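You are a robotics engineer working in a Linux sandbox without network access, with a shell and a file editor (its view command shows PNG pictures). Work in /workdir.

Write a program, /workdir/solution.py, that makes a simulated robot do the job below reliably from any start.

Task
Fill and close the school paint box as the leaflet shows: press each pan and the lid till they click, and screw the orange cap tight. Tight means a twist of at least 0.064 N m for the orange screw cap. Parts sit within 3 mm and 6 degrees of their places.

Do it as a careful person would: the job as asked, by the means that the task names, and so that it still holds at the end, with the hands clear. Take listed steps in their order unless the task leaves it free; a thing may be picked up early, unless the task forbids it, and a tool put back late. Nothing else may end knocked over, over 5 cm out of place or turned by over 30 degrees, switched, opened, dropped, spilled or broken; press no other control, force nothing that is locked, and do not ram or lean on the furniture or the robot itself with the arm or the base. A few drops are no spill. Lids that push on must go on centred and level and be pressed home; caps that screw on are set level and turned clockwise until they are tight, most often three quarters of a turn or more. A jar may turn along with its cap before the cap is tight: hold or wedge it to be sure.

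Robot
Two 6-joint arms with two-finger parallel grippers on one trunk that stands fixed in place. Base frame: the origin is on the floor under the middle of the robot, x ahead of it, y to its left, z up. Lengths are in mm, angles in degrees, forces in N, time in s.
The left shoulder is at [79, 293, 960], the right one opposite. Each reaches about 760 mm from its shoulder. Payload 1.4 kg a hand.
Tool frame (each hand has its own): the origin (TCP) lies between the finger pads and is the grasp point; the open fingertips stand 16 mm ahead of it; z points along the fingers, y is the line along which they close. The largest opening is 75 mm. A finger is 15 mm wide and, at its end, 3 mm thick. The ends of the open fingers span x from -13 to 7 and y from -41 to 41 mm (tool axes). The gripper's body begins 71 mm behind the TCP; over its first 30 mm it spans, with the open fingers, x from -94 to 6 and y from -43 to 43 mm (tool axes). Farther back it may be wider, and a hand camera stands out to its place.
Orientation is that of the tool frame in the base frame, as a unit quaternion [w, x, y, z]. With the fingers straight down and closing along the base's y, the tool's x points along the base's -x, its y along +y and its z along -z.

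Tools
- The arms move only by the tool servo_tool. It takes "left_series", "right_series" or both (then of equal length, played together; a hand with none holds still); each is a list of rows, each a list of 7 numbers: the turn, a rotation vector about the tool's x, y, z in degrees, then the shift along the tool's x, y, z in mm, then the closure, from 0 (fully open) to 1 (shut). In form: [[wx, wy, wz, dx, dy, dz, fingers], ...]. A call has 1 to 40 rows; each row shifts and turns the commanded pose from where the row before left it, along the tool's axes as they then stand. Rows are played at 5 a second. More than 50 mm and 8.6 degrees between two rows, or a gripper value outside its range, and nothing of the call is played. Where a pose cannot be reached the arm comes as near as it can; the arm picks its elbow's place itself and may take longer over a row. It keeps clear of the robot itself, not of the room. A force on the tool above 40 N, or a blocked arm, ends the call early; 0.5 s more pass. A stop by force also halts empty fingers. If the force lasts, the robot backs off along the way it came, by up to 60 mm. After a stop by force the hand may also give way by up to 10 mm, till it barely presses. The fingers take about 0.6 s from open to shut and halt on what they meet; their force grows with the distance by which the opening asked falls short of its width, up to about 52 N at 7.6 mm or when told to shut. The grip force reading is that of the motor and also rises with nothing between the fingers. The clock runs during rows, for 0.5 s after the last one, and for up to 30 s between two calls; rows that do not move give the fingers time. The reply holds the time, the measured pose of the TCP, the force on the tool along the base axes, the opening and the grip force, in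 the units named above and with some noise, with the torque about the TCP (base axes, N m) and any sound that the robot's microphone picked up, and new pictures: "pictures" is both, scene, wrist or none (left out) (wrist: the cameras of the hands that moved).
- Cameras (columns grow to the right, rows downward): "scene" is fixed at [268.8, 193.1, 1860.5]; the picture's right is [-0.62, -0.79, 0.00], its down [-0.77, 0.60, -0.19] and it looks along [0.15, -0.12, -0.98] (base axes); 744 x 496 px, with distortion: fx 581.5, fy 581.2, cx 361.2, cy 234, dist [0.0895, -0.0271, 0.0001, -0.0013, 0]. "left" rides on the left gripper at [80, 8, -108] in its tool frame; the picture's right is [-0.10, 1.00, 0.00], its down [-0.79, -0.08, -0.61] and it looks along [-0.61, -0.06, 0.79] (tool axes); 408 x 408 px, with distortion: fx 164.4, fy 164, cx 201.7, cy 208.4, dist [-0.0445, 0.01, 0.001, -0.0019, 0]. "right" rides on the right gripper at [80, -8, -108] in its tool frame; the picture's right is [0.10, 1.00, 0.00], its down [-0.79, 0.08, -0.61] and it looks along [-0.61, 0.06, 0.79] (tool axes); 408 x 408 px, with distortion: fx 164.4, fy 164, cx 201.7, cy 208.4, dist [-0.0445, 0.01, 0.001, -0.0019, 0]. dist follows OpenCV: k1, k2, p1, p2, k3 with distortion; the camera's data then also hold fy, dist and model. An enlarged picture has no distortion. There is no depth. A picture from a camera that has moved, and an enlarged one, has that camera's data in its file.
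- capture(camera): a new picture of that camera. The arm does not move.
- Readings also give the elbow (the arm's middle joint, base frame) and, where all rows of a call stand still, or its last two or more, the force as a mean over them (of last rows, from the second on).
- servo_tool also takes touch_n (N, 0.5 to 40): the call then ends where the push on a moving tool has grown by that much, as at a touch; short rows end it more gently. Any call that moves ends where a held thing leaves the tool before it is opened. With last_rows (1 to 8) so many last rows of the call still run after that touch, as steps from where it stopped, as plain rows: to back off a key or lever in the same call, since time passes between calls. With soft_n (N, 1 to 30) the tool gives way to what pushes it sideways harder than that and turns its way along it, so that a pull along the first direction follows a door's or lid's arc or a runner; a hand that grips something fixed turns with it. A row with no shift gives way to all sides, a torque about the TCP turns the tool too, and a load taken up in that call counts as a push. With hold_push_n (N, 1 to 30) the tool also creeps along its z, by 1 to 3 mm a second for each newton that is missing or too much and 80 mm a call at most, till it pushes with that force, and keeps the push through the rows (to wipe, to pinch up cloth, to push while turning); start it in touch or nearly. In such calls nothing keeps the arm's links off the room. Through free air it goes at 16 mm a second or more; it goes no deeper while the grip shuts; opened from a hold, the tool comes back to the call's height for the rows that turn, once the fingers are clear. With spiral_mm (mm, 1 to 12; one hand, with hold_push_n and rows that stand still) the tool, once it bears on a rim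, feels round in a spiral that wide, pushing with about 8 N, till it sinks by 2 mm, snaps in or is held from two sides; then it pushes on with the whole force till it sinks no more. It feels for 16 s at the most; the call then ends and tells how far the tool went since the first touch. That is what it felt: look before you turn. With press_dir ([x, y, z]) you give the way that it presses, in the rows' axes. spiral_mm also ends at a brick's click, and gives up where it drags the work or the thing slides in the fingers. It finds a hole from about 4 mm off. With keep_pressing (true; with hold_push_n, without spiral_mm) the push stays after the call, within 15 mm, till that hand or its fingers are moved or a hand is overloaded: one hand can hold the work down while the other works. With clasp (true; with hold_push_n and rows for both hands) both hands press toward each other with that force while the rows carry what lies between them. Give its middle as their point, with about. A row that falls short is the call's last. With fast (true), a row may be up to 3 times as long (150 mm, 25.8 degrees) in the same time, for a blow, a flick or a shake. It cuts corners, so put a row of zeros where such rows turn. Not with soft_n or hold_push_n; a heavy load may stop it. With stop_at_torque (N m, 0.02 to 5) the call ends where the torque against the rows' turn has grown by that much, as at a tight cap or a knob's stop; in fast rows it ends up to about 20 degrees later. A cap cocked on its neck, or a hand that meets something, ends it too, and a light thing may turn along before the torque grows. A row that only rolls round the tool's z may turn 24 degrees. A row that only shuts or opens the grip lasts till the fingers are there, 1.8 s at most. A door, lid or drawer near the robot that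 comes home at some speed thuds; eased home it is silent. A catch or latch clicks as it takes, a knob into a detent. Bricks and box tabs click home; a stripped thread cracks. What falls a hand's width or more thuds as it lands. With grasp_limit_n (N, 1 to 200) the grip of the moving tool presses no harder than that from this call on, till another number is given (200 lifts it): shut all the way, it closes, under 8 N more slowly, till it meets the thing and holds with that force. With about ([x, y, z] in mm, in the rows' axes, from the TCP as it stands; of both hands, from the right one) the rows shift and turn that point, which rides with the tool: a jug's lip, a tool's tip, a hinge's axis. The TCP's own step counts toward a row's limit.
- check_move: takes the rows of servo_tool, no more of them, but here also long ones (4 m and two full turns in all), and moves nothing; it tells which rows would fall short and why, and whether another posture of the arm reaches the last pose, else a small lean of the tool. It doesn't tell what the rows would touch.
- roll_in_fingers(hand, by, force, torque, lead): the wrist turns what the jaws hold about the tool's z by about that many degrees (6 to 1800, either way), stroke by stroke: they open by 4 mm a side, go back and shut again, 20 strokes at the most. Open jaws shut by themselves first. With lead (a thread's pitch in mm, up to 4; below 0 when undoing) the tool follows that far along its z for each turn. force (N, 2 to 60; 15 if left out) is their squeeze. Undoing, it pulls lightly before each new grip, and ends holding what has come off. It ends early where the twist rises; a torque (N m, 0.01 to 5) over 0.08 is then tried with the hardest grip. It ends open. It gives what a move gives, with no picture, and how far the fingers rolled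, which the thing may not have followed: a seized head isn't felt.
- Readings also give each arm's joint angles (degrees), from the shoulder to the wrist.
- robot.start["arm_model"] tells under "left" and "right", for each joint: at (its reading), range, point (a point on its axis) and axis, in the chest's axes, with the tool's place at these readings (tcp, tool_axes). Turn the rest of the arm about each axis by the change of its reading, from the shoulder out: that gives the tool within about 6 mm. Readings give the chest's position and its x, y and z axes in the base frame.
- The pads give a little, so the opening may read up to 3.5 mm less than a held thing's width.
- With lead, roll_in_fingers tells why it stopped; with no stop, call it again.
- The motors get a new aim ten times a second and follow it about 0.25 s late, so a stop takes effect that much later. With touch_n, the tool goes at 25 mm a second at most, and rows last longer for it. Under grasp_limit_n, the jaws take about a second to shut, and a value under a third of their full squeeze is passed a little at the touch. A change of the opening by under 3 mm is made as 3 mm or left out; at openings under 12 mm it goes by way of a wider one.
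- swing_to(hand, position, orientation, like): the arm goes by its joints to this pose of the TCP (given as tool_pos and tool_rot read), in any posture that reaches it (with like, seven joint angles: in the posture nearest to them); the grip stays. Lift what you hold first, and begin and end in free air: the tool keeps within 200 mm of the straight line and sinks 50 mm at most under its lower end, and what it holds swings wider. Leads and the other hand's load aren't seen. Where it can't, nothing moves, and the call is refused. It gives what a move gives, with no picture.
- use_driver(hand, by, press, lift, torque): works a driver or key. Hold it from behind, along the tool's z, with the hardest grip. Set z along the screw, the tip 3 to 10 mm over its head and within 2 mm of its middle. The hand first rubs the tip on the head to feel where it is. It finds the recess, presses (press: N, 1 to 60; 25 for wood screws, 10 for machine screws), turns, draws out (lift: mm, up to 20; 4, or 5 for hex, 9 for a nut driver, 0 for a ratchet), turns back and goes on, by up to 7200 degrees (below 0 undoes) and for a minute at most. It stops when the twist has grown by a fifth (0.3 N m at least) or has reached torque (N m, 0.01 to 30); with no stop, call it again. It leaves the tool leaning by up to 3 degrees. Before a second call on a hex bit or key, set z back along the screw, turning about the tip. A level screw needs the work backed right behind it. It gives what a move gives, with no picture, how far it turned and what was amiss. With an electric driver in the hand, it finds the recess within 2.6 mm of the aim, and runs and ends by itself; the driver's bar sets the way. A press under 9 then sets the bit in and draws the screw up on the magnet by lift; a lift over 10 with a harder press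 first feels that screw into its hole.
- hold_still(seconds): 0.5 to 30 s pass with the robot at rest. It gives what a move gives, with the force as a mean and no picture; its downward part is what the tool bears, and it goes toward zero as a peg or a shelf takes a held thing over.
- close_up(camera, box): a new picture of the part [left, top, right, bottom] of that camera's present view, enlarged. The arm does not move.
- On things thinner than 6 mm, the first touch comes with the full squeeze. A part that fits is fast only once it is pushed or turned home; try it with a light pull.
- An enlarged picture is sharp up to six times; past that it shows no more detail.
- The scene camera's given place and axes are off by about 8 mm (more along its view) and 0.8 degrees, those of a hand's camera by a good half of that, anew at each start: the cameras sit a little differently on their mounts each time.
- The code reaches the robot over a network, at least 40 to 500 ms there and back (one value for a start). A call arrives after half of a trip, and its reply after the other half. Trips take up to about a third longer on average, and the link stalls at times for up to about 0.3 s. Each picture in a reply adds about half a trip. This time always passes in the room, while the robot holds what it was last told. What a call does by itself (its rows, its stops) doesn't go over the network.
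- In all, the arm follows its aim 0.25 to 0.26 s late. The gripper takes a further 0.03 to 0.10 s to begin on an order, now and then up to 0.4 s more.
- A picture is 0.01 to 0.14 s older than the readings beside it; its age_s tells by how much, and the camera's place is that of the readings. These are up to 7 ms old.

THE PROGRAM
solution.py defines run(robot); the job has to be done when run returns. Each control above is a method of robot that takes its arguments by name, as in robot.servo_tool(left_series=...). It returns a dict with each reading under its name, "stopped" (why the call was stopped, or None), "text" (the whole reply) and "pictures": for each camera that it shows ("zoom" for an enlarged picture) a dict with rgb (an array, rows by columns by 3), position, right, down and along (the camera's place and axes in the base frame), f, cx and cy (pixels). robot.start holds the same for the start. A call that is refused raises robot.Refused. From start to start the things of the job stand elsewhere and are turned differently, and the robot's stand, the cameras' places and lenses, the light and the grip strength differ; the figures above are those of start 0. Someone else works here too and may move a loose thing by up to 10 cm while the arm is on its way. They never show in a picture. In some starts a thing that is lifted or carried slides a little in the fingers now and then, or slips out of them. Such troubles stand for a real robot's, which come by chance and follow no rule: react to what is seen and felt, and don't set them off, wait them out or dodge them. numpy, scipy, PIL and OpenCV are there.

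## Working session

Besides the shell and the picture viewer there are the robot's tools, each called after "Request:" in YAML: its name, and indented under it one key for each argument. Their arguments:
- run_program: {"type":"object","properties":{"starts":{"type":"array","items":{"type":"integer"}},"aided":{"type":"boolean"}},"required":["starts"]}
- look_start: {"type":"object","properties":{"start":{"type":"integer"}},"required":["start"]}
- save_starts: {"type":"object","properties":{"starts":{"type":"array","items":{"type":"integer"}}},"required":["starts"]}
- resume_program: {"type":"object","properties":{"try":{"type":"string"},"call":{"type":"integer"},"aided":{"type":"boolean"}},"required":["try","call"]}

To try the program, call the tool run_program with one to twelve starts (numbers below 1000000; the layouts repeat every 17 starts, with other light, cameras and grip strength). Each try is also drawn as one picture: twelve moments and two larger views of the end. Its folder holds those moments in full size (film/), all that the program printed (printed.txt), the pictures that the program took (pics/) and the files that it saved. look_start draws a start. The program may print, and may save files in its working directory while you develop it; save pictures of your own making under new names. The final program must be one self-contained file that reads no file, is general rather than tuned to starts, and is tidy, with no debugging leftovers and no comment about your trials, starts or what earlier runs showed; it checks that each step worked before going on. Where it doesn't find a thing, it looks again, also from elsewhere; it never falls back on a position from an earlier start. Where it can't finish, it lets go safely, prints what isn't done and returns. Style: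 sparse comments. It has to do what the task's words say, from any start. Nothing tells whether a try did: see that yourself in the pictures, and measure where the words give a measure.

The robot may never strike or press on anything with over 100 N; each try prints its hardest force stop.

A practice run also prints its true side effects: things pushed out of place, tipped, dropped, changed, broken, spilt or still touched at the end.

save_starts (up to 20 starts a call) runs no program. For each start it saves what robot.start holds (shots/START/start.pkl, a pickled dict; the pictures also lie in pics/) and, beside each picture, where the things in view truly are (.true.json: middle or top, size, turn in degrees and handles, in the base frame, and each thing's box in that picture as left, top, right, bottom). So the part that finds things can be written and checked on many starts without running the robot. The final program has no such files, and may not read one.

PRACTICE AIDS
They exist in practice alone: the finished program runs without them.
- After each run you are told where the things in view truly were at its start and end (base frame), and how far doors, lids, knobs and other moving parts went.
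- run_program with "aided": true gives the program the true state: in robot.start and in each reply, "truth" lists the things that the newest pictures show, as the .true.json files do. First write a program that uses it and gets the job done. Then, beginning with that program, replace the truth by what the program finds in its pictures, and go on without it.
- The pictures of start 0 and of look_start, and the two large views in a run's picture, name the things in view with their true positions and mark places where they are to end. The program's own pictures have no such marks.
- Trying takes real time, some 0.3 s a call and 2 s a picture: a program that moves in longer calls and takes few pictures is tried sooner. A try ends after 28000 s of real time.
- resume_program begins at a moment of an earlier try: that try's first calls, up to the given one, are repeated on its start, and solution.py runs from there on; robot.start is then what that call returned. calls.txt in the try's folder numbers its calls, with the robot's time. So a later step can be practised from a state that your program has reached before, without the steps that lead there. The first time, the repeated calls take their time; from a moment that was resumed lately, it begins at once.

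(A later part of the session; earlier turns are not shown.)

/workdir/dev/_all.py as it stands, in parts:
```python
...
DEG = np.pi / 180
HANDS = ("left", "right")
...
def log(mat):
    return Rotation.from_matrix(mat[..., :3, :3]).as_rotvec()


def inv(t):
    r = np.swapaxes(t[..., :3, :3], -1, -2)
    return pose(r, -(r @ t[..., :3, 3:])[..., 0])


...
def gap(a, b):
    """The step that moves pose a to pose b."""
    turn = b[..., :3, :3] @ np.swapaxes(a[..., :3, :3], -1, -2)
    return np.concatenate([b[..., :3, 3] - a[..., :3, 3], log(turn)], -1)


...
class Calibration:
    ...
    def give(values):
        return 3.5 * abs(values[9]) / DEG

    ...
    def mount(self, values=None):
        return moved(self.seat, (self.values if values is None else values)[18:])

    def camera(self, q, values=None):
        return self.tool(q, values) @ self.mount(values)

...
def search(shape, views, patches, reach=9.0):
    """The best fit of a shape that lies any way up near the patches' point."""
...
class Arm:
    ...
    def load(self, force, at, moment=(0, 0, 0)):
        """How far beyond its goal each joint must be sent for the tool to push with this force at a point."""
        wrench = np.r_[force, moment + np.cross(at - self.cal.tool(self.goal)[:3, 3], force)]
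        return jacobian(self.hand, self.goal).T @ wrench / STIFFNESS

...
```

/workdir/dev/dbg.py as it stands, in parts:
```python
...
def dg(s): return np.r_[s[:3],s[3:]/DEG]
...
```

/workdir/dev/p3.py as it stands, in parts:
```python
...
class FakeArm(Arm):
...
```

```bash
cd /workdir; cat > dev/q2.py <<'E'
from p3 import *
for run in sys.argv[1:]:
    L=load(f'runs/{run}/log.pkl'); d=load(f'runs/{run}/parts.pkl')
    for h,c in zip(HANDS,d['cal']):
        a=FakeArm(h,*c); print(run,h,'offs',a.cal.values[6:12]/DEG,'give',round(a.cal.give(a.cal.values),1))
        S=[l for l in L if l['hand']==h and l.get('ok') and l['share']>.8]
        q=np.array([l['q'] for l in S]); r=np.array([gap(a.cal.camera(l['q'])@inv(a.cal.mount()),l['fcam']@inv(a.cal.mount())) for l in S])
        for lo,hi in ((0,38),(38,44),(44,50),(50,60),(60,80),(80,180)):
            k=(q[:,2]/DEG>=lo)&(q[:,2]/DEG<hi)
            if k.any(): print('   ',lo,hi,k.sum(),dg(r[k].mean(0)),dg(r[k].std(0)))
E
python dev/q2.py 030_start70 030_start71 030_start96 030_start99 030_start68
```

```text
030_start70 left offs [ 0.  -0.2  0.3 -5.9  1.  -3.2] give 20.6
    0 38 1 [ 5.8 -5.1  6.5 -0.6 -0.8 -0.2] [0. 0. 0. 0. 0. 0.]
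    38 44 2 [-1.2 -0.3 -0.4  0.  -0.1 -0.1] [1.6 0.5 0.6 0.2 0.1 0. ]
    44 50 21 [-1.3 -0.4 -0.4 -0.1 -0.2  0. ] [0.8 1.  0.9 0.1 0.3 0.1]
    50 60 32 [-1.1 -0.5 -0.1 -0.1 -0.1 -0. ] [0.7 0.8 0.5 0.1 0.1 0.1]
    60 80 16 [-0.8 -0.3 -0.1 -0.1 -0.  -0. ] [0.3 0.8 0.3 0.  0.1 0.1]
    80 180 6 [-0.1 -0.1 -0.2 -0.   0.  -0. ] [0.3 0.6 0.3 0.  0.  0.2]
030_start70 right offs [ 0.1 -0.1 -0.1 -4.  -1.4  1.8] give 14.0
    38 44 9 [-0.  -0.2  0.2  0.  -0.1 -0. ] [0.8 1.1 0.2 0.  0.  0.1]
    44 50 41 [-0.6 -0.9  0.3 -0.1 -0.2 -0. ] [0.6 0.6 0.2 0.1 0.1 0.2]
    50 60 30 [-0.7 -0.6  0.1 -0.  -0.1 -0.1] [0.5 0.7 0.2 0.1 0.1 0.1]
    60 80 10 [-0.4 -0.2 -0.1 -0.  -0.  -0. ] [0.7 0.8 0.2 0.1 0.1 0.1]
    80 180 4 [ 0.2 -0.7 -0.2  0.   0.1  0. ] [0.5 1.  0.6 0.2 0.1 0.1]
030_start71 left offs [ 0.  -0.1  0.1 -1.  -0.8 -3.9] give 3.5
    44 50 9 [ 0.1  0.3  0.2 -0.   0.1  0.1] [0.4 0.7 0.2 0.  0.1 0.1]
    50 60 6 [ 0.2 -0.1  0.2 -0.  -0.   0. ] [0.4 0.4 0.2 0.  0.  0.1]
    60 80 8 [-0.6 -0.6  0.1 -0.  -0.  -0. ] [0.6 0.6 0.3 0.1 0.  0.1]
    80 180 3 [0.2 0.6 0.1 0.  0.  0.1] [0.1 0.1 0.2 0.  0.  0. ]
030_start71 right offs [ 0.  -0.3  0.2  2.6 -1.1 -0.2] give 9.1
    38 44 4 [-1.3  1.  -0.3  0.1 -0.   0.3] [0.5 0.3 0.1 0.  0.  0.2]
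    44 50 20 [-1.1 -0.3 -0.2 -0.  -0.  -0. ] [0.3 1.  0.2 0.1 0.  0.2]
    50 60 29 [-0.7  0.4 -0.2  0.1 -0.   0.1] [0.5 0.7 0.2 0.  0.  0.1]
    60 80 5 [-0.1  0.3  0.   0.  -0.   0.1] [0.3 0.2 0.3 0.  0.  0.1]
    80 180 3 [ 0.2 -0.3  0.2  0.   0.  -0. ] [0.1 0.4 0.2 0.1 0.  0.1]
030_start96 left offs [ 0.1  0.1 -0.1 -3.7 -1.5 -3.7] give 12.9
    38 44 10 [ 1.   0.8  0.8 -0.1 -0.3 -0.1] [0.3 1.  0.2 0.  0.1 0.1]
    44 50 38 [ 0.4  0.1  0.7 -0.1 -0.2 -0. ] [0.9 1.3 0.3 0.  0.1 0.1]
    50 60 29 [ 0.4 -0.1  0.5 -0.1 -0.2 -0. ] [0.8 0.9 0.4 0.1 0.1 0.1]
    60 80 20 [ 0.3 -0.5  0.4 -0.  -0.2  0. ] [0.5 0.8 0.4 0.1 0.1 0.1]
    80 180 5 [ 0.1  0.4 -0.3  0.  -0.   0.1] [0.3 0.6 0.1 0.1 0.  0.1]
030_start96 right offs [ 0.1 -0.1 -0.   0.8 -1.6 -1.2] give 2.6
    44 50 9 [-0.4  0.6  0.2 -0.1 -0.2 -0. ] [0.5 0.8 0.4 0.1 0.3 0.1]
    50 60 5 [-0.8  1.7 -0.  -0.  -0.1  0.1] [0.5 1.  0.5 0.  0.1 0. ]
    60 80 1 [-1.   0.4  0.5 -0.  -0.3 -0. ] [0. 0. 0. 0. 0. 0.]
    80 180 2 [ 0.2  0.2  0.1 -0.  -0.  -0. ] [0.3 0.3 0.5 0.  0.  0. ]
030_start99 left offs [ 0.   0.   0.5  4.  -1.6 -2.2] give 14.1
    0 38 2 [-2.   0.2 -0.7 -0.   0.  -0. ] [0.4 0.3 0.1 0.  0.  0. ]
    38 44 6 [-0.5  0.5 -0.3 -0.  -0.   0.1] [0.7 0.4 0.3 0.  0.  0.1]
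    44 50 13 [ 0.4  0.2 -0.3 -0.1  0.1 -0. ] [0.8 0.7 0.3 0.1 0.1 0.1]
    50 60 35 [ 0.9 -0.2  0.  -0.1  0.1 -0.1] [0.6 0.7 0.3 0.1 0.2 0.1]
    60 80 9 [ 0.7  0.3  0.1 -0.1 -0.   0. ] [0.6 0.6 0.2 0.1 0.  0. ]
    80 180 2 [ 0.   0.9 -0.   0.1  0.   0.1] [0.1 0.5 0.1 0.  0.  0.1]
030_start99 right offs [-0.1  0.1 -0.1  3.9  1.8 -0.5] give 13.7
    38 44 13 [ 0.1 -0.6 -0.2 -0.  -0.1 -0.1] [0.5 0.8 0.2 0.1 0.1 0.1]
    44 50 10 [-0.2 -0.4 -0.3 -0.1 -0.   0. ] [0.8 1.5 0.3 0.1 0.1 0.1]
    50 60 40 [ 0.  -0.2  0.1 -0.1 -0.1  0. ] [0.5 0.6 0.5 0.1 0.1 0.1]
    60 80 2 [ 0.4 -0.4 -0.1 -0.  -0.  -0. ] [0.2 0.1 0.2 0.1 0.  0.1]
    80 180 4 [ 0.3 -0.1 -0.2  0.   0.   0. ] [0.3 0.7 0.4 0.  0.  0.1]
030_start68 left offs [-0.1  0.1 -0.4  0.6  2.2  0.9] give 2.0
    38 44 8 [ 0.2  0.4 -0.5 -0.2  0.   0. ] [0.8 1.  0.5 0.  0.1 0.1]
    44 50 30 [ 0.   0.6 -0.2 -0.2  0.   0.1] [0.5 0.7 0.5 0.1 0.2 0.1]
    50 60 32 [ 0.1  0.4 -0.2 -0.2 -0.   0. ] [0.5 0.8 0.5 0.1 0.1 0.1]
    60 80 11 [-0.1  0.1  0.3 -0.1 -0.   0.1] [0.4 0.8 0.3 0.1 0.  0.1]
    80 180 9 [ 0.5  0.4  0.1 -0.1 -0.  -0.1] [0.5 0.7 0.3 0.1 0.1 0.1]
030_start68 right offs [ 0.  -0.   0.2  4.3 -2.6 -0.5] give 14.9
    0 38 5 [-1.1 -0.   0.   0.  -0.2  0. ] [0.4 0.7 0.2 0.  0.  0.1]
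    38 44 1 [-1.5  0.3 -0.1  0.  -0.2  0.1] [0. 0. 0. 0. 0. 0.]
    44 50 6 [-0.4 -0.6  0.  -0.  -0.2  0.1] [0.4 0.9 0.3 0.  0.1 0. ]
    50 60 11 [-0.9 -0.1  0.  -0.1 -0.1  0.1] [0.7 0.6 0.3 0.1 0.1 0.2]
    60 80 4 [-0.8  0.6 -0.3 -0.1 -0.2  0.2] [0.8 0.8 0.1 0.1 0.2 0.1]
    80 180 2 [ 0.3 -1.1  0.1  0.  -0.  -0.1] [0.1 0.2 0.4 0.  0.  0.1]
```

```bash
cd /workdir; sed -n 725,1000p runs/030_start70/trace.txt | grep -v 'hold \|slid\|box [lr]' | cut -c1-150; cat dev/t1.py; python dev/t1.py well 1800 030_start70; python dev/t1.py lid 0 030_start70
```

```text
[1818|443] ===== water well cpu 272 [371, 371]
[1818|443] plan left at [-132.   219.8   14.4] w 34.0 tilt 7 cost 12.7 g [ 0.   1.5 11.3] askew 0 margin 30
[1828|444]    track find<take 0.87 123 [ 0.1 -1.3 -0.3  0.2 -0.2 -0.1] open 47.8
[1834|445]    track find<take 0.87 123 [-0.1 -0.4 -0.8 -0.   0.1 -0.1] open 47.8
[1841|446]    track find<take 0.78 123 [ 0.8 -1.2 -1.4  0.4  0.5 -0.4] open 47.8
[1845|447]  taken 33.2 paint []
[1845|447]  bring put_down [-124.    96.    36.6] tilt 8 up [0. 0. 1.]
[1852|448]   let_go 50.0 [-0.4  0.   4.3] [ 0.  8. -2.] at [-123.7   99.5   24.4] yaw -30 w 33.2
[1858|448] plan right at [-122.8   99.1   12.7] w 34.0 tilt 38 cost 8.9 g [-7.   0.  13.5] askew 0 margin 38
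[1868|449]    track find<take 0.75 122 [ 0.1 -0.   1.8 -2.4  1.2  0.1] open 47.8
[1874|450]    track find<take 0.75 122 [-2.7 -2.5  1.7 -0.1  0.2  0.2] open 47.8
[1878|451]    track find<take 0.63 112 [-2.8 -4.2  1.9 -0.4 -1.3 -1.5] open 47.8
[1882|452]    track find<take 0.65 111 [-1.5 -2.6  1.7  1.   1.7  2.2] open 47.8
[1886|453]  taken 32.9 paint []
[1886|453]  bring insert [ 39.  -88.   45.5] tilt 38 up [0. 0. 1.]
[1896|457]   offset line_up [-0.3 -0.4 -1.5 -0.2  0.6 -0.2] F [ 0.7 -0.8  0.6]
[1900|459]   offset feel_in [-0.2 -0.2 -2.  -0.2  0.6 -0.2] F [-3.2 -0.7  1.5]
[1900|459]   let_go 44.0 [-3.2 -0.7  1.5] [-4.  2.  1.] at [ 29.8 -87.9  32.7] yaw 0 w 32.9
[1908|461]    seat well 1 0.97 27 [ 0.1  0.3  0.7 -0.1 -0.2  0. ]
[1908|461]  inserted water well True [0. 0. 0. 0. 0. 0.]
[1908|461] ===== cap cpu 275 [396, 396]
[1908|461] plan right at [-132.7  -49.8    7.7] w 31.7 tilt 37 cost 3.1 g [ 0.   7.  14.1] askew 0 margin 57
[1913|462]    track find<take 0.83 64 [ 0.1 -0.1 -1.1 -0.1  0.2  0. ] open 44.0
[1919|463]    track find<take 0.85 64 [ 1.2  0.9 -1.1 -0.1  0.2  0. ] open 44.0
[1922|464]    track find<take 0.84 64 [ 3.3  0.8 -1.2  0.  -0.1  0. ] open 44.0
[1926|465]  taken 30.8 paint []
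[1926|465]  bring insert [ 39. -88.  59.] tilt 37 up [0. 0. 1.]
[1937|469]   offset line_up [-0.6  0.6  1.4  0.1 -0.1 -0. ] F [-1.2 -1.7  1.3]
[1941|471]   offset line_up [ 0.8  0.7  2.2  0.3 -0.3 -0.1] F [ 0.3 -0.3 -0.1]
[1945|473]   offset line_up [ 2.1  0.4  3.8  0.1 -0.3 -0. ] F [1.  0.8 0.6]
[1949|475]   offset line_up [-0.5 -1.2 -2.3 -0.1  0.3 -0. ] F [-0.1 -0.1  1. ]
[1956|477]   offset feel_in [-0.3 -0.8 -1.  -0.1  0.4  0. ] F [ 0.8 -0.1  1.4]
[1956|477]   let_go 41.7 [ 0.8 -0.1  1.4] [ 0.  7. -4.] at [ 32.9 -90.9  45.2] yaw 30 w 30.5
[1964|479]    seat cap 1 0.96 50 [ 0.1  0.6  0.8 -0.7  0.7  0. ]
[1964|479]  inserted cap True [0. 0. 0. 0. 0. 0.]
[1964|479]  stroke right 10 45 [-4.1 -7.  39.8]
[1967|481]    seat cap 1 0.96 50 [ 0.   0.7  2.2 -1.3  0.5  0. ]
[1993|482]   turned (False, 9) 30.2 [ 0.  -1.   2.8] [-1.  2. 13.]
[1993|482]   let_go 50.0 [ 0.  -1.   2.8] [-1.  2. 13.] at [ 29.6 -86.7  37.4] yaw -7 w 30.2
[2000|484]    seat cap 1 0.89 50 [ 0.2  0.4  2.  -1.1  0.3  0. ]
[2019|485]   turned (False, 9) 30.8 [-1.9 -1.9  2.9] [ 7. -5.  1.]
[2019|485]   let_go 50.0 [-1.9 -1.9  2.9] [ 7. -5.  1.] at [ 30.1 -86.4  37.9] yaw -7 w 30.8
[2026|487]    seat cap 1 0.9 50 [ 0.3  0.3  1.6 -1.3  0.4  0. ]
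[2051|488]   turned (False, 9) 30.5 [-1.6 -1.6  2.5] [ 3. -4.  5.]
[2051|488]   let_go 50.0 [-1.6 -1.6  2.5] [ 3. -4.  5.] at [ 31.5 -87.2  40.8] yaw -7 w 30.5
[2058|490]    seat cap 1 0.93 50 [ 0.   0.3  1.4 -1.1  0.3  0. ]
[2078|491]   turned (False, 9) 30.8 [-1.1  0.6  3.1] [ 3. -9.  1.]
[2078|491]   let_go 50.0 [-1.1  0.6  3.1] [ 3. -9.  1.] at [ 30.8 -86.8  41.2] yaw -7 w 30.8
[2085|493]    seat cap 1 0.92 50 [ 0.   0.3  0.7 -1.1  0.4  0. ]
[2107|494]   turned (False, 9) 29.7 [-2.7 -0.8  2.1] [-2. -9.  1.]
[2107|494]   let_go 50.0 [-2.7 -0.8  2.1] [-2. -9.  1.] at [ 30.  -87.3  39.9] yaw -7 w 29.7
[2114|496]    seat cap 1 0.93 50 [ 0.3  0.1  0.4 -1.1  0.3  0. ]
[2136|497]   turned (False, 9) 30.2 [-0.7 -1.2  2.8] [ 1. -6. 11.]
[2136|497]   let_go 50.0 [-0.7 -1.2  2.8] [ 1. -6. 11.] at [ 32.1 -86.5  37.6] yaw -7 w 30.2
[2143|499]    seat cap 1 0.92 50 [-0.3  0.1  0.  -1.   0.1  0. ]
[2162|500]   !! right ['turn_cap', 'tighten', 'fit_in'] ['stops so far: 9, the hardest at 56 N', 'stopped in row 7 (right hand): the torque grew by th
[2162|500]   turned (True, 6) 30.5 [-2.1 -1.2  0.6] [-5. -3. -1.]
[2162|500]   let_go 50.0 [-2.1 -1.2  0.6] [-5. -3. -1.] at [ 31.3 -89.5  38.6] yaw 15 w 30.5
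[2168|502]    seat cap 1 0.88 50 [ 0.5  0.2  0.2 -1.3  0.6 -0. ]
[2192|503]   turned (False, 9) 30.2 [ 0.2 -0.8  3.7] [ 1. -2.  4.]
[2192|503]   let_go 50.0 [ 0.2 -0.8  3.7] [ 1. -2.  4.] at [ 30.6 -87.1  39.2] yaw -7 w 30.2
[2199|505]    seat cap 1 0.92 50 [ 0.2  0.1 -0.2 -1.3  0.4  0. ]
[2221|506]   !! right ['turn_cap', 'tighten', 'fit_in'] ['stops so far: 9, the hardest at 56 N', 'stopped in row 6 (right hand): the torque grew by th
[2221|506]   turned (True, 5) 30.0 [ 0.8 -0.4 -0.1] [ 6. -4.  9.]
[2221|506]   let_go 50.0 [ 0.8 -0.4 -0.1] [ 6. -4.  9.] at [ 31.1 -90.4  38.9] yaw 22 w 30.0
[2227|508]    seat cap 1 0.93 50 [ 0.1  0.1 -0.7 -1.2  0.4  0. ]
[2250|509]   !! right ['turn_cap', 'tighten', 'fit_in'] ['stops so far: 9, the hardest at 56 N', 'stopped in row 3 (right hand): the torque grew by th
[2250|509]   turned (True, 1) 30.2 [-2.8 -0.9  0.1] [1. 5. 0.]
[2250|509]   let_go 50.0 [-2.8 -0.9  0.1] [1. 5. 0.] at [ 34.1 -93.4  41.6] yaw 53 w 30.2
[2255|511]    seat cap 1 0.95 50 [-0.3  0.4 -0.3 -1.3  0.4  0. ]
[2274|512]   !! right ['turn_cap', 'tighten', 'fit_in'] ['stops so far: 9, the hardest at 56 N', 'stopped in row 3 (right hand): the torque grew by th
[2274|512]   turned (True, 1) 30.2 [-1.4  0.8  0.2] [-2.  5. -7.]
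[2274|512]   let_go 50.0 [-1.4  0.8  0.2] [-2.  5. -7.] at [ 34.3 -93.   40.8] yaw 53 w 30.2
[2279|514]    seat cap 1 0.94 50 [-0.2  0.2 -0.7 -1.3  0.4  0. ]
[2282|514] ===== brush cpu 287 [418, 418]
[2282|514] plan left at [-75.  280.2  13.1] w 8.6 tilt 15 cost 1.0 g [-0.  13.   3.5] askew 0 margin 12
[2292|515]    track find<take 0.94 131 [-0.2 -0.7  0.1  0.   0.  -0.4] open 21.9
[2298|516]    track find<take 0.94 131 [ 0.  -1.   0.2 -0.1  0.  -0.1] open 21.9
[2302|517]    track find<take 0.92 126 [ 0.1 -0.2  0.1  0.1  0.  -0. ] open 21.9
[2306|518]  taken 8.1 paint []
[2306|518]  bring insert [-53.   28.   45.4] tilt 15 up [-0.  1.  0.]
[2318|522]   offset line_up [-2.6  0.5 -7.1  0.3  0.8 -0.1] F [-1.4 -0.4  0.6]
[2322|524]   offset line_up [-1.   0.5 -0.3  0.7  0.4  0. ] F [-0.4 -0.5 -1.5]
[2326|526]   offset line_up [-0.1 -0.4 -1.1  0.9  0.2  0.1] F [-0.2  0.1  0.3]
[2330|528]   offset line_up [ 0.4 -0.4  1.   0.4  0.   0.1] F [-0.6  1.  -0.5]
[2335|530]   offset feel_in [-0.4 -0.  -0.1  0.6  0.2  0.1] F [-1.9  1.   1. ]
[2335|530]   let_go 18.6 [-1.9  1.   1. ] [2. 1. 0.] at [-52.5  30.   28. ] yaw 90 w 8.1
[2342|532]    seat brush 1 0.98 94 [ 0.4 -0.4  0.4 -0.3 -0.  -0.1]
[2342|532]  inserted brush True [0. 0. 0. 0. 0. 0.]
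[2342|532] ===== eraser cpu 290 [442, 442]
[2342|532] plan left at [-152.3  317.7    8.1] w 40.0 tilt 40 cost 6.0 g [-0.   7.  16.6] askew 0 margin 24
[2348|533]    track find<take 0.86 62 [ 0.5  0.8 -0.4  0.4  2.5 -0.1] open 54.0
[2354|534]    track find<take 0.81 62 [ 1.  -1.6 -0.5  0.   0.2 -0.3] open 54.0
[2358|535]    track find<take 0.82 62 [ 1.4  1.  -1.  -0.1 -0.2 -0.1] open 54.0
[2361|536]    track find<take 0.81 62 [ 2.6 -0.7 -0.9  0.   0.1  0.2] open 54.0
[2366|537]  taken 37.8 paint []
[2366|537]  bring insert [-51.  -88.   40.4] tilt 39 up [0. 0. 1.]
[2378|541]   offset line_up [-2.4  1.2 -4.8  0.5 -0.1 -0.3] F [-1.   0.4 -0.4]
[2382|543]   offset line_up [ 0.1 -0.4  1.5 -0.  -0.1  0. ] F [-3.4  3.4  1.9]
[2386|545]   offset feel_in [-1.2  0.6 -1.2  0.1  0.  -0. ] F [-2.2  1.   1.6]
[2386|545]   let_go 50.0 [-2.2  1.   1.6] [ 4.  8. -1.] at [-57.6 -88.5  27.6] yaw 0 w 37.8
[2395|547]    seat eraser 1 0.92 32 [ 0.4 -0.5  1.2 -0.1 -0.2  0.1]
[2395|547]  inserted eraser True [0. 0. 0. 0. 0. 0.]
[2395|547] ===== dabber cpu 293 [467, 467]
[2395|547] plan left at [-77.  408.1   8.9] w 36.0 tilt 14 cost 7.6 g [ 0.   3.  15.2] askew 0 margin 31
[2401|548]    track find<take 0.91 62 [ 1.  -0.8  0.3 -1.2  0.  -0.7] open 49.7
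[2407|549]    track find<take 0.86 62 [-0.2 -0.4  0.3 -0.2 -0.2 -0.2] open 49.7
[2410|550]    track find<take 0.85 62 [-0.  -0.2  0.1  0.1 -0.2 -0.1] open 49.7
[2415|551]  taken 29.7 paint []
[2415|551]  bring put_down [-126.   22.   33.] tilt 15 up [0. 0. 1.]
[2423|552]   let_go 52.0 [-2.4  1.9  5. ] [-7.  1.  1.] at [-129.7   26.    23.3] yaw 0 w 30.0
[2429|552] plan right at [-126.4   26.     9. ] w 36.0 tilt 30 cost 3.6 g [ 0.   5.8 17.1] askew 0 margin 38
[2439|553]    track find<take 0.84 62 [ 0.5 -0.5  0.9 -0.2  0.9 -0.2] open 51.0
[2445|554]    track find<take 0.8 62 [-1.7 -0.   1.1 -0.  -0.4  0. ] open 51.0
[2451|555]    track find<take 0.82 62 [-3.   1.5  1.   0.1 -0.2  0.3] open 51.0
[2453|556]    track find<take 0.83 62 [-2.  -0.4  0.9  0.1 -0.2  0.1] open 51.0
[2457|557]  taken 29.4 paint []
[2457|557]  bring insert [ -9. -88.  42.] tilt 30 up [0. 0. 1.]
[2470|561]   offset line_up [-0.3 -0.9 -0.3 -0.2  0.  -0.1] F [0.3 0.2 0.2]
[2474|563]   offset line_up [ 0.3 -0.5  0.7 -0.2 -0.1 -0.1] F [0.  0.  1.1]
[2478|565]   offset feel_in [-0.9 -1.  -1.  -0.3  0.2 -0.1] F [0.6 1.1 1.7]
[2478|565]   let_go 46.0 [0.6 1.1 1.7] [-4.  4. -4.] at [-14.1 -87.1  30.7] yaw 0 w 29.4
[2486|567]    seat dabber 1 0.98 36 [ 0.4  0.9  0.8 -0.1 -0.2 -0. ]
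[2486|567]  inserted dabber True [0. 0. 0. 0. 0. 0.]
[2489|569]    seat cap 1 0.98 50 [ 0.1  0.1 -0.2 -0.3  0.6  0. ]
[2499|571]    seat brush 1 0.97 87 [ 0.5 -0.2  1.1  0.1 -0.  -0.1]
[2508|573]    seat eraser 1 0.95 42 [ 0.8 -0.4  0.1 -0.   0.  -0.1]
[2514|575]    seat dabber 1 0.97 36 [ 0.4  0.9  0.5 -0.2 -0.1 -0.1]
[2514|575] ===== lid cpu 298 [490, 490]
[2514|575] plan left at [ 76.9 366.5  18. ] w 60.0 tilt 51 cost 8.2 g [-9.1  0.  35.7] askew 0 margin 4
[2523|576]    track find<take 0.23 201 [-4.2  0.7  4.7 -1.4  1.4 20.6] open 74.8
[2523|577]    track find<take 0.43 177 [-11.   17.    1.9   2.4  -1.1   2.8] open 74.8
[2530|578]    track find<take 0.55 225 [ 10.  -15.   -1.2  -2.4   1.7  -3.7] open 74.8
[2537|579]    track find<take 0.56 182 [-0.9 -0.8 -0.1 -0.9  1.2 -1.1] open 74.8
[2543|580]    track find<take 0.59 186 [-3.1 -1.9 -1.1 -0.6  2.9 -2.9] open 74.8
[2547|581]  taken 59.1 paint []
[2547|581]  bring insert [ 0.   0.  78.3] tilt 55 up [0. 0. 1.]
[2550|581] **   !! left ['follow', 'travel', 'bring'] ['stops so far: 9, the hardest at 56 N', 'stopped in row 5 (left hand): the held thing left the 
[2550|581] ** SETBACK lid stopped in row 5 (left hand): the held thing left the tool;  follow travel bring
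[2550|581]   let_go 20 [-1.9 -1.9 -1. ] [0. 0. 0.] at [ 90.4 285.  197.1] yaw -25 w 0.0
[2554|581]  look_again lid [104.4 280.3 161.7]
[2554|581]  scan 1 ['lid']
[2563|585] plan left at [ 94.7 332.1  17.7] w 60.0 tilt 49 cost 9.1 g [-13.1   0.   34.7] askew 0 margin 3
[2567|586]    track find<take 0.67 200 [-1.8  0.1 -0.   0.   0.5 -0.1] open 75.1
[2571|587]    track find<take 0.56 202 [ 2.4  1.5 -0.3  0.2 -0.   0.1] open 75.1
[2577|588]    track find<take 0.55 189 [ 3.  -2.1 -0.3 -1.3 -1.5 -0.5] open 75.1
[2580|589]    track find<take 0.62 175 [ 3.4 -2.   0.3 -2.1 -2.4 -0.6] open 75.1
[2584|590]  taken 59.1 paint []
[2584|590]  bring insert [ 0.   0.  78.3] tilt 50 up [0. 0. 1.]
[2587|590] **   !! left ['follow', 'travel', 'bring'] ['stops so far: 9, the hardest at 56 N', 'stopped in row 5 (left hand): the held thing left the 
[2587|590] ** SETBACK lid stopped in row 5 (left hand): the held thing left the tool;  follow travel bring
[2587|590]   let_go 20 [-0.1  0.6 -0.4] [2. 1. 1.] at [103.1 273.3 181.9] yaw -23 w 0.0
[2592|590]  look_again lid [118.8 267.  148. ]
[2592|590]  scan 1 ['lid']
[2595|592]  scan 2 ['lid']
[2601|595]  scan 12 ['lid']
[2671|617] plan left at [105.5 298.1  17.8] w 60.0 tilt 48 cost 9.6 g [-13.1  -0.   34.7] askew 0 margin 1
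[2675|618]    track find<take 0.33 208 [ 7.3 -7.6 -4.5  1.   4.7 -0.1] open 75.1
[2675|619]    track find<take 0.7 192 [0.4 1.6 0.3 0.2 0.9 0. ] open 75.1
[2675|619] ** replan
[2675|619] plan left at [105.9 299.8  18.1] w 60.0 tilt 50 cost 10.8 g [-9.4 -0.8 35.3] askew 6 margin 12
[2679|620]    track find<take 0.24 171 [-1.4  1.1  2.7 -0.9  2.9 12.9] open 75.1
[2679|621]    track find<take 0.67 195 [ 1.3 -1.3 -0.6 -0.   0.6 -0.5] open 75.1
[2683|622]    track find<take 0.57 190 [ 1.  -1.2 -0.6 -0.1 -1.3  0.4] open 75.1
[2690|623]    track find<take 0.68 177 [ 3.7 -1.  -0.2  0.1 -1.9  1.2] open 75.1
[2696|624]    track find<take 0.72 179 [ 0.5 -0.6 -0.4 -0.1  0.5 -0.4] open 75.1
from lib import *
np.set_printoptions(precision=0,suppress=True)
for run in sys.argv[3:]:
    L=load(f'runs/{run}/log.pkl'); last=None; print(run)
    for i,l in enumerate(L):
        for t in l.get('truth') or []:
            if sys.argv[1] in t['name'] and l['time']>float(sys.argv[2]):
                k=np.array(t['centre'])
                if last is None or norm(k-last)>float(os.environ.get("TH",1.5)): print(' ',i,round(l['time']),l['tag'],k,t['yaw'],t.get('tilt')); last=k
030_start70
  442 1804 check_hold<offset [444. 259. 764.] -54.0 0
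  447 1845 check_hold<take [441. 259. 789.] -54.0 0
  448 1848 check_hold<bring [453. 141. 781.] -30.0 0
  449 1868 find<take [454. 141. 764.] -30.0 0
  453 1886 check_hold<take [453. 141. 791.] -31.0 0
  454 1890 check_hold<bring [615. -48. 799.] -89.0 3
  456 1896 check_hold<offset [615. -47. 781.] -89.0 3
  458 1900 check_hold<offset [615. -48. 769.] -89.0 3
  501 2168 sight_box<seat_seen [616. -47. 768.] -90.0 0
  694 2895 check_hold<insert [614. -47. 768.] -90.0 0
  796 3213 check_hold<bring [615. -49. 775.] -87.0 73
  810 3254 check_hold<offset [614. -48. 776.] -83.0 74
  812 3259 check_hold<offset [612. -48. 777.] -65.0 75
  816 3268 check_hold<offset [611. -48. 779.] -45.0 77
  820 3278 check_hold<insert [597. -52. 783.] -21.0 82
  821 3289 check_hold<offset [612. -55. 778.] -45.0 81
  825 3298 check_hold<offset [612. -53. 779.] -36.0 85
  829 3309 check_hold<offset [612. -51. 778.] -40.0 83
  831 3314 check_hold<offset [611. -49. 778.] -36.0 81
  833 3319 check_hold<offset [610. -48. 780.] -33.0 81
  835 3324 check_hold<offset [609. -49. 781.] -31.0 81
  837 3329 check_hold<offset [605. -43. 779.] -9.0 88
  843 3344 check_hold<insert [592. -40. 785.] -8.0 87
  844 3355 check_hold<offset [594. -43. 781.] -6.0 98
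  852 3376 check_hold<offset [596. -40. 781.] -6.0 90
  866 3410 check_hold<insert [592. -39. 786.] -6.0 91
  867 3414 check_hold<bring [610. -22. 781.] -4.0 23
030_start70
```

```bash
cd /workdir; cat src/35_terrain.py; grep -n 'LID\|lid' -A0 src/40_shapes.py src/45_search.py src/46_spot.py; sed -n '/^class Lid/,/^LID/p' src/40_shapes.py; python dev/v5.py 030_start70 576 577 580 581 589 590 625 626 628 640 796 797
```

```text
# ---------------------------------------------------------------- what stands on the table

TABLE = -12.0
BOARD = np.array([[-155.0, -415.0], [125.0, 415.0]])


class Terrain:
    """The height of the table and of all that is on it, on a millimetre grid."""

    LOW, SIZE = np.array([-480, -720]), np.array([800, 1440])

    def __init__(self, height=None):
        self.height = np.full(self.SIZE, TABLE, np.float32) if height is None else height

    def copy(self):
        return Terrain(self.height.copy())

    def add(self, points):
        cells = (np.asarray(points)[:, :2] - self.LOW).round().astype(np.int32)
        low, high = np.clip(cells.min(0), 0, self.SIZE), np.clip(cells.max(0) + 1, 0, self.SIZE)
        patch = self.height[low[0]:high[0], low[1]:high[1]]
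        if patch.size:
            cover = cv2.fillConvexPoly(np.zeros(patch.shape, np.uint8), cv2.convexHull((cells - low)[:, ::-1].copy()), 1)
            np.maximum(patch, np.max(np.asarray(points)[:, 2]), out=patch, where=cover > 0)

    def widened(self, margin, steps=0, drop=0.0):
        """Everything grown sideways by margin, then by further steps of 2 mm that each lie lower by drop."""
        height = cv2.dilate(self.height, np.ones((2 * margin + 1,) * 2, np.uint8))
        for _ in range(steps):
            height = np.maximum(height, cv2.dilate(height, np.ones((5, 5), np.uint8)) - drop)
        return Terrain(height)

    def at(self, points):
        cells = np.clip((points[..., :2] - self.LOW + 0.5).astype(np.int32), 0, self.SIZE - 1)
        return self.height[cells[..., 0], cells[..., 1]]

    def clearance(self, points):
        return (points[..., 2] - self.at(points)).min(-1)


def furniture(box):
    """The fixed things around the empty box, whose pose in the base frame is given."""
    terrain = Terrain()
    terrain.add(corners((*BOARD[0], 0), (*BOARD[1], 0)))
    for height in range(0, 300, 10):  # the leaflet leans back on its stand
        terrain.add(corners((150 + height / 2, -320, 0), (320, 320, height + 10)))
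    terrain.add(apply(inv(box), corners((-200, -520, 0), (150, 520, 895))))  # the robot's trunk
    for hand in HANDS:
        terrain.add(apply(inv(box), arm_root(hand) + corners((-55, -55, 0), (55, 55, 80))))
    terrain.add(corners((*-BOX_HALF, 0), (*BOX_HALF, 6)))
    for side, (near, far) in itertools.product((-1, 1), (((72, -120), BOX_HALF), ((-75, 117), BOX_HALF))):
        terrain.add(corners((*near, 0), (*far, 12)) * (side, side, 1))
    for centre, size, kind in box_tops():
        if kind > 0:
            terrain.add(centre + corners((*-size / 2, 0), (*size / 2, 0)))
    return terrain
src/40_shapes.py:5:class Solid:
--
src/40_shapes.py:33:class Block(Solid):
--
src/40_shapes.py:56:class Drum(Solid):
--
src/40_shapes.py:163:        self.solids = [piece for piece in pieces if not isinstance(piece, Mouth)]
src/40_shapes.py:164:        self.hulls = [piece.hull() for piece in self.solids]
--
src/40_shapes.py:216:LID = Shape("lid", (150, 240, 35.4), [Block((12, 60, 14), 2, 24.7), Shell((149.8, 239.8, 35.4), 0.3, 0, 4)], spins(2))
--
src/46_spot.py:62:           LID: (2, 45.0, [pose(rot(Z, np.pi / 2) @ rot(X, lean * DEG), (0, 0, -28)) for lean in (0, -3, 3)])}
```

View /workdir/pics/a.png

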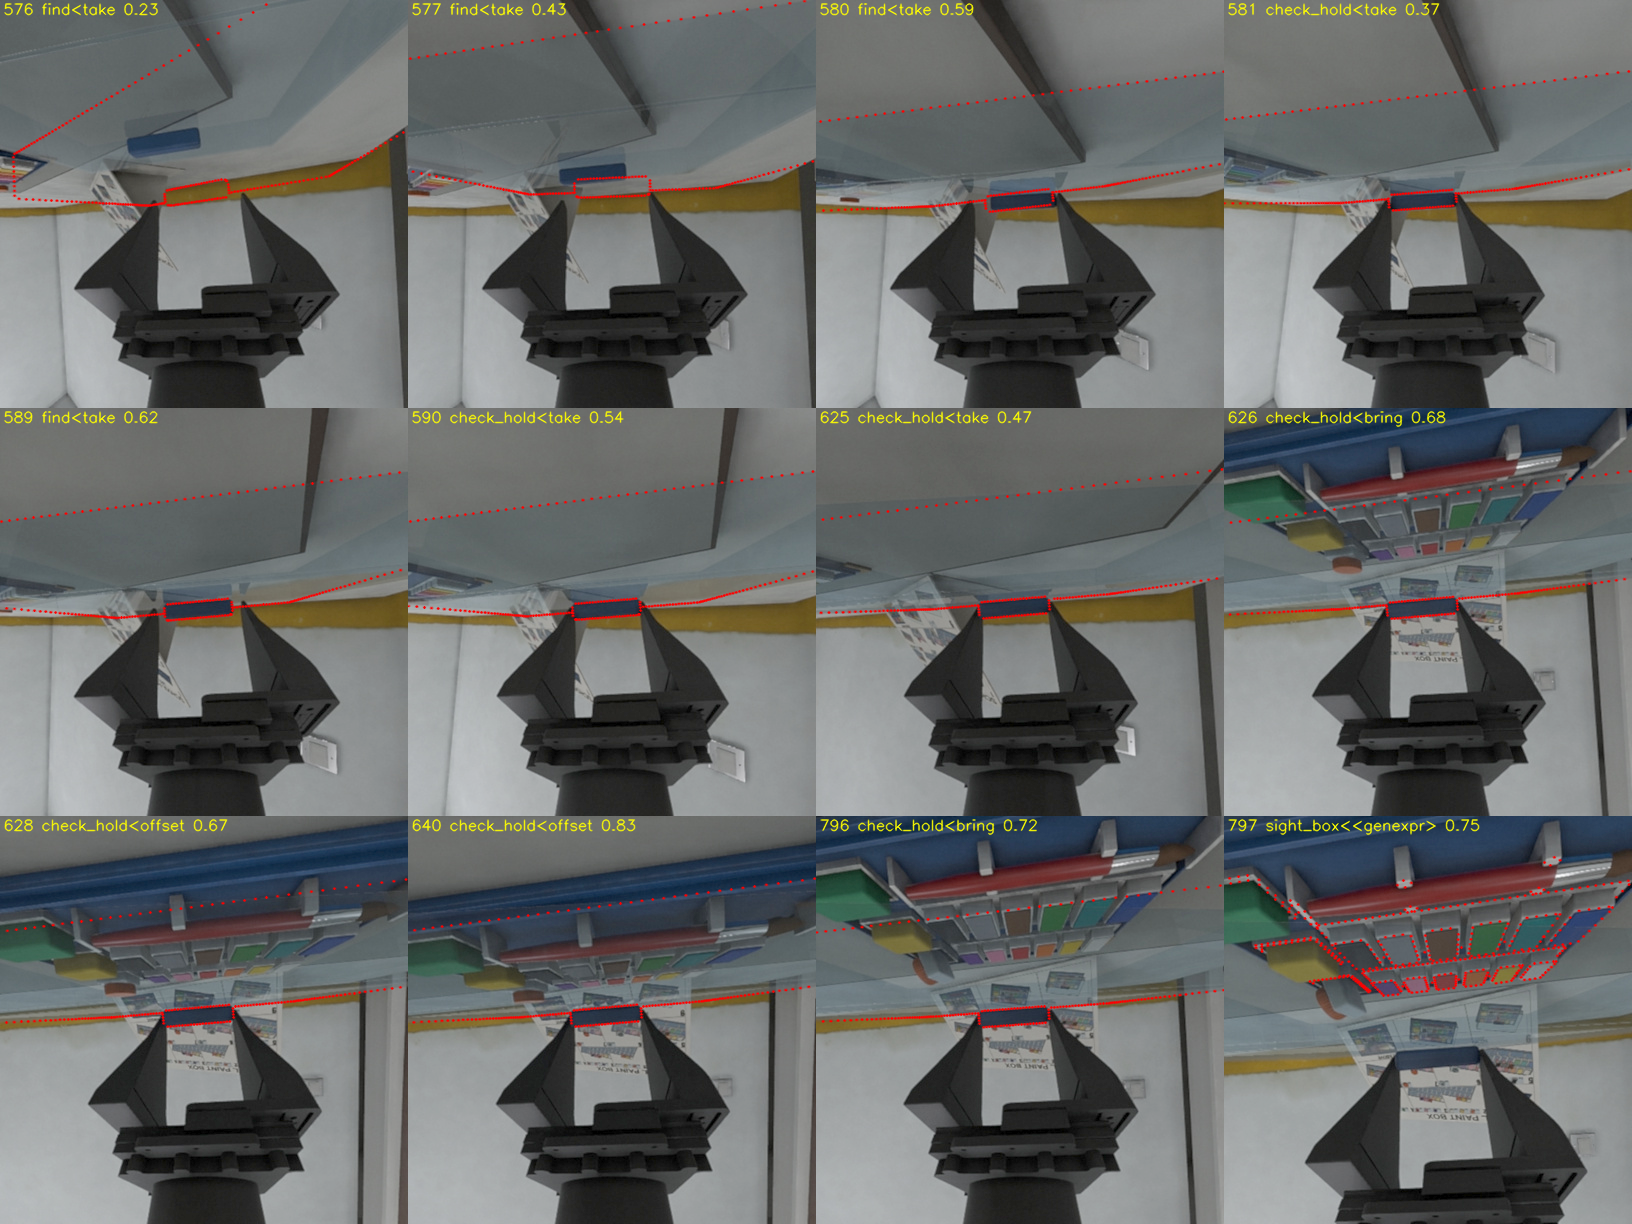

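```bash
cd /workdir; cat > dev/q3.py <<'E'
import re,glob,sys,numpy as np
np.set_printoptions(precision=1,suppress=True,linewidth=200)
R=[]
for f in sorted(glob.glob('runs/0[23][7890]_*/trace.txt')):
    if not re.search('0(27|28|29|3\d)_',f): continue
    tilt=None; taps=[]
    for l in open(f):
        if '=====' in l: step=l.split('=====')[1].split('cpu')[0].strip()
        m=re.search(r'plan (\w+) at',l)
        if m: hand=m[1]
        m=re.search(r'bring insert .* tilt (\d+)',l)
        if m: tilt=int(m[1]); taps=[]
        m=re.search(r'offset feel_in \[([^\]]*)\]',l)
        if m: taps.append(np.array(m[1].split(),float))
        if ' inserted' in l and taps: R.append((f[5:16],step,tilt,'True' in l,len(taps),taps[-1],hand)); taps=[]
for kind in ('pan','well','cap','brush','eraser','dabber','lid'):
    S=[r for r in R if r[1].endswith(kind)]
    for lo,hi in ((0,12),(12,26),(26,34),(34,41),(41,48),(48,60)):
        T=[r for r in S if lo<=r[2]<hi]
        if T:
            ok=[r for r in T if r[3]]; a=np.array([r[5][:3] for r in ok]).reshape(-1,3)
            print(kind,lo,hi,len(T),'fail',len(T)-len(ok),'taps',np.bincount([r[4] for r in ok]) if ok else '','mean',a.mean(0) if ok else '','sd',a.std(0) if ok else '')
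print([ (r[0],r[1],r[2],r[4],r[5][:3].tolist()) for r in R if r[4]>3])
E
python dev/q3.py
```

```text
pan 0 12 73 fail 1 taps [ 0 65  5  1  1] mean [-0.2  0.  -0.8] sd [0.2 0.4 0.7]
pan 12 26 86 fail 0 taps [ 0 79  6  0  0  0  0  0  0  0  0  0  0  1] mean [-0.4 -0.1 -1.1] sd [0.3 0.4 0.4]
pan 26 34 58 fail 0 taps [ 0 53  5] mean [-0.6 -0.1 -1.2] sd [0.6 0.3 0.4]
pan 34 41 50 fail 0 taps [ 0 44  4  0  1  0  0  0  1] mean [-0.7 -0.  -1.2] sd [0.8 0.3 0.3]
pan 41 48 21 fail 1 taps [ 0 19  0  0  0  0  0  0  0  0  0  0  0  0  0  0  0  0  0  0  0  1] mean [-1.6 -0.2 -1.2] sd [0.9 0.5 0.3]
pan 48 60 2 fail 2 taps  mean  sd 
well 0 12 4 fail 0 taps [0 4] mean [-0.2 -0.3 -1.8] sd [0.4 0.4 0.1]
well 12 26 5 fail 0 taps [0 4 1] mean [-0.1  0.1 -1.4] sd [0.5 0.3 0.2]
well 26 34 4 fail 0 taps [0 4] mean [ 0.2  0.2 -1.9] sd [0.2 0.4 0.4]
well 34 41 3 fail 0 taps [0 3] mean [ 0.2 -0.2 -1.7] sd [0.7 0.4 0.3]
well 41 48 4 fail 1 taps [0 2 0 0 0 0 0 0 0 0 1] mean [ 0.   0.  -1.9] sd [1.1 0.5 0.7]
well 48 60 1 fail 0 taps [0 1] mean [-0.3 -0.6 -0.5] sd [0. 0. 0.]
cap 0 12 2 fail 0 taps [0 2] mean [ 0.3 -0.2  0.2] sd [0.1 0.3 0.4]
cap 12 26 7 fail 0 taps [0 7] mean [-1.  -0.3 -0.3] sd [0.2 0.4 0.3]
cap 26 34 10 fail 3 taps [0 6 1] mean [-0.6 -0.3 -0.6] sd [0.5 0.5 0.3]
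cap 34 41 5 fail 0 taps [0 4 1] mean [-0.7  0.2 -0.9] sd [0.5 0.6 0.3]
brush 0 12 14 fail 0 taps [ 0 13  1] mean [-0.4  0.4 -0.7] sd [0.4 0.4 0.7]
brush 12 26 4 fail 0 taps [0 4] mean [-0.4  0.1 -0.2] sd [0.3 0.6 0.2]
brush 26 34 1 fail 0 taps [0 1] mean [-0.4  0.  -1.6] sd [0. 0. 0.]
eraser 0 12 4 fail 0 taps [0 4] mean [-0.2  0.2 -1.7] sd [0.3 0.1 0.6]
eraser 12 26 10 fail 0 taps [ 0 10] mean [-0.8  0.2 -0.7] sd [0.5 0.5 0.4]
eraser 26 34 3 fail 0 taps [0 2 0 0 1] mean [-0.7 -0.1 -1. ] sd [0.5 0.6 0.7]
eraser 34 41 1 fail 0 taps [0 1] mean [-1.2  0.6 -1.2] sd [0. 0. 0.]
dabber 0 12 6 fail 0 taps [0 5 1] mean [-0.3 -0.2 -0.6] sd [0.5 0.4 0.5]
dabber 12 26 7 fail 0 taps [0 6 0 1] mean [-0.8  0.3 -0.6] sd [0.2 0.7 1. ]
dabber 26 34 4 fail 0 taps [0 4] mean [-1.  -0.3 -0.6] sd [0.3 1.  0.3]
dabber 34 41 2 fail 0 taps [0 2] mean [-1.1  0.2 -2. ] sd [0.2 1.  0.8]
lid 0 12 3 fail 0 taps [0 2 0 1] mean [-0.2 -0.1 -0.9] sd [0.4 0.4 1. ]
lid 12 26 3 fail 1 taps [0 1 1] mean [-0.1  0.1 -0.8] sd [0.2 0.1 0.8]
lid 26 34 8 fail 1 taps [0 3 3 0 0 0 0 0 1] mean [-0.   0.3 -0.7] sd [1.2 0.5 0.7]
lid 34 41 3 fail 0 taps [0 1 2] mean [-0.   0.2 -0.8] sd [0.4 0.1 0.3]
lid 48 60 3 fail 3 taps  mean  sd 
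[('027_start54', 'orange pan', 44, 21, [-0.5, -1.1, -4.8]), ('027_start58', 'pink pan', 44, 21, [-2.5, 0.2, -1.9]), ('027_start61', 'yellow pan', 7, 21, [-0.4, 0.7, -4.4]), ('027_start61', 'blue pan', 8, 4, [-0.1, -0.6, -1.5]), ('027_start65', 'cap', 31, 21, [-4.4, -2.2, -5.8]), ('027_start65', 'cap', 30, 21, [-3.2, -1.4, -5.7]), ('027_start65', 'cap', 30, 21, [-1.6, -0.1, -4.8]), ('028_start79', 'water well', 44, 10, [1.6, -0.5, -2.8]), ('028_start79', 'eraser', 30, 4, [0.0, -0.8, -2.0]), ('030_start70', 'pink pan', 50, 21, [-1.3, -1.4, -4.9]), ('030_start70', 'lid', 56, 21, [-0.3, 1.0, -4.0]), ('030_start70', 'lid', 55, 21, [-0.4, 1.4, -3.4]), ('030_start70', 'lid', 56, 21, [-1.1, -2.0, -8.7]), ('030_start72', 'pink pan', 15, 13, [-0.2, -0.4, -3.2]), ('030_start72', 'blue pan', 37, 8, [-0.4, -1.8, -0.7]), ('030_start72', 'lid', 15, 21, [-1.6, -2.7, -6.8]), ('030_start81', 'yellow pan', 37, 4, [0.7, 0.4, -1.7]), ('030_start96', 'purple pan', 48, 21, [-0.8, -1.2, -4.9]), ('030_start96', 'water well', 46, 21, [0.1, 1.8, -8.4]), ('030_start96', 'lid', 29, 8, [-2.6, 0.5, -1.8]), ('030_start96', 'lid', 31, 21, [0.8, -1.3, -4.8])]/workdir/dev/q3.py:5: SyntaxWarning: invalid escape sequence '\d'
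  if not re.search('0(27|28|29|3\d)_',f): continue
```

```bash
cd /workdir; awk '/===== water/,0' runs/030_start71/trace.txt | grep -v 'hold \|slid\|box [lr]' | cut -c1-190; python dev/t1.py well 0 030_start71; grep '\*\*' runs/030_start71/trace.txt | cut -c1-150;  awk '/===== blue/,/===== teal/' runs/030_start71/trace.txt | grep -v 'hold \|slid\|box [lr]' | cut -c1-190
```

```text
[980|295] ===== water well cpu 60 [404, 395]
[980|295] plan left at [119.3  57.   13.5] w 34.0 tilt 51 cost 14.6 g [-1.6 15.3  8.2] askew 10 margin 7
[991|296]    track find<take 0.67 75 [-2.  -0.4 -0.1  1.3  1.7  0.8] open 47.9
[995|297]    track find<take 0.72 70 [ 3.6 -0.5 -1.2 -2.4 -4.1  0.3] open 47.9
[1000|298]    track find<take 0.48 21 [ 0.5 -5.3  6.3 -1.8  2.7  4.1] open 47.9
[1000|298] ** SETBACK water well the part is not where it was take transfer fit_in
[1002|298]  look_again well [119.3  57.   13.5]
[1006|300]   identify [119.3  57.    6. ] ('well', 0.63, array([118.2,  56.4,  14.2]), 1)
[1006|300] plan left at [118.2  56.4  14.2] w 34.0 tilt 51 cost 17.1 g [-15.4  -0.8   8.2] askew 5 margin 4
[1012|301]    track find<take 0.71 74 [ 1.8  1.2 -1.2  0.6 -0.3  0.5] open 47.9
[1016|302]    track find<take 0.68 75 [-1.6  0.8 -0.8 -0.1 -0.5  8.3] open 47.9
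[1021|303]    track find<take 0.64 68 [ 1.8 -3.7 -1.5  1.9  0.5  9. ] open 47.9
[1025|304]    track find<take 0.64 52 [-0.5 -1.5 -0.3 -2.3  1.3 -0.2] open 47.9
[1028|304]   let_go 48.0 [-2.   2.1  0. ] [-1. -3. -1.] at [91.9 70.8 23. ] yaw -22 w 0.0
[1030|304] ** SETBACK water well the fingers missed the part transfer fit_in carry_out
[1031|304]  look_again well [90.5 71.2 14. ]
[1035|306]   identify [90.5 71.2  6. ] None
[1035|306]  scan 1 ['well']
[1044|310]   identify [135.5  52.5   5. ] ('well', 0.64, array([131.8,  62.2,  10.7]), 32)
030_start71
  0 4 find_fingers<start_up [696.  47. 764.] -44.0 0
  305 1033 views_of<inspect [708.  52. 762.] -56.0 30
[506|148] **   !! right ['grip', 'let_go', 'release'] ["right hand out of reach, approached as far as the arm can: row 1 (row 1: the arm can't take th
[558|167] **   !! right ['grip', 'let_go', 'release'] ["right hand out of reach, approached as far as the arm can: row 1 (row 1: the arm can't take th
[725|214] **   !! left ['follow', 'let_go', 'release'] ['heard: pop', 'stops so far: 5']
[738|216] ** SETBACK teal pan the part is not where it was take transfer fit_in
[838|247] **   !! right ['grip', 'let_go', 'release'] ["right hand out of reach, approached as far as the arm can: row 1 (row 1: the arm can't take th
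[1000|298] ** SETBACK water well the part is not where it was take transfer fit_in
[1030|304] ** SETBACK water well the fingers missed the part transfer fit_in carry_out
[644|191] ===== blue pan cpu 42 [277, 277]
[644|191] plan right at [  54.5 -273.7    8.3] w 22.0 tilt 45 cost 8.3 g [-0.   8.1 14.5] askew 0 margin 13
[648|192]    track find<take 0.89 76 [-0.3  0.4  0.2 -0.6  0.3 -0. ] open 35.7
[653|193]    track find<take 0.8 75 [ 0.6 -0.   0.6  0.2  0.1 -0.1] open 35.7
[656|194]    track find<take 0.78 76 [-1.3 -2.6  0.3  0.   0.1  0. ] open 35.7
[659|195]  taken 21.1 paint [20. 34. 75.]
[659|195]  bring put_down [-129.   103.    35.4] tilt 30 up [-0.   0.3  1. ]
[667|196]   let_go 38.0 [3.6 5.7 3.1] [-6. 11.  1.] at [-134.1  106.3   23.3] yaw -15 w 21.1
[672|196]  look_again pan [-129.4  104.8   11.4]
[687|198]   identify [-129.4  104.8    6. ] ('pan', 0.95, array([-133.3,  106.2,    7.9]), 1)
[687|198] plan left at [-133.3  106.2    7.9] w 32.0 tilt 22 cost 3.3 g [ 4.4  0.  17. ] askew 0 margin 27
[692|199]    track find<take 0.99 84 [ 0.1  1.2  0.2 -0.6  0.3  0.2] open 45.6
[694|200]    track find<take 0.98 84 [-0.4 -0.2  0.1 -0.1  0.2 -0.1] open 45.6
[697|201]    track find<take 0.95 84 [-0.2 -0.3  0.1  0.   0.2 -0. ] open 45.6
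[700|202]  taken 31.2 paint [18. 32. 71.]
[700|202]  bring insert [-14.   96.   41.5] tilt 23 up [0. 0. 1.]
[706|206]   offset line_up [-1.5 -1.2  0.8  0.2  0.   0.1] F [-0.7  0.3  0.4]
[709|208]   offset line_up [-0.1 -2.   2.1 -0.1 -0.2 -0.2] F [-1.3  1.1  0.3]
[712|210]   offset line_up [-1.3 -1.7 -0.3 -0.1 -0.1 -0.3] F [-1.4  0.  -0.3]
[715|212]   offset line_up [ 0.7 -0.4  2.9 -0.   0.1  0.1] F [ 0.7  0.  -0.5]
[720|214]   offset feel_in [-0.3  0.2 -1.2  0.1  0.3  0.1] F [-1.9 -0.2  0.7]
[724|214]   !! left ['follow', 'press', 'insert'] ['heard: snap', 'stops so far: 5']
[724|214]   pressed clicks 7 [ 1.6 -1.1 20.4] [-7. 33. -8.]
[724|214]   let_go 42.0 [ 1.6 -1.1 20.4] [-7. 33. -8.] at [-16.5 102.1  24. ] yaw 90 w 31.2
[725|214] **   !! left ['follow', 'let_go', 'release'] ['heard: pop', 'stops so far: 5']
[727|214]   !! left ['grip', 'let_go', 'release'] ['heard: snap', 'stops so far: 5']
[730|214]  inserted blue pan True [0. 0. 0. 0. 0. 0.]
[730|214] ===== teal pan cpu 45 [299, 299]
```

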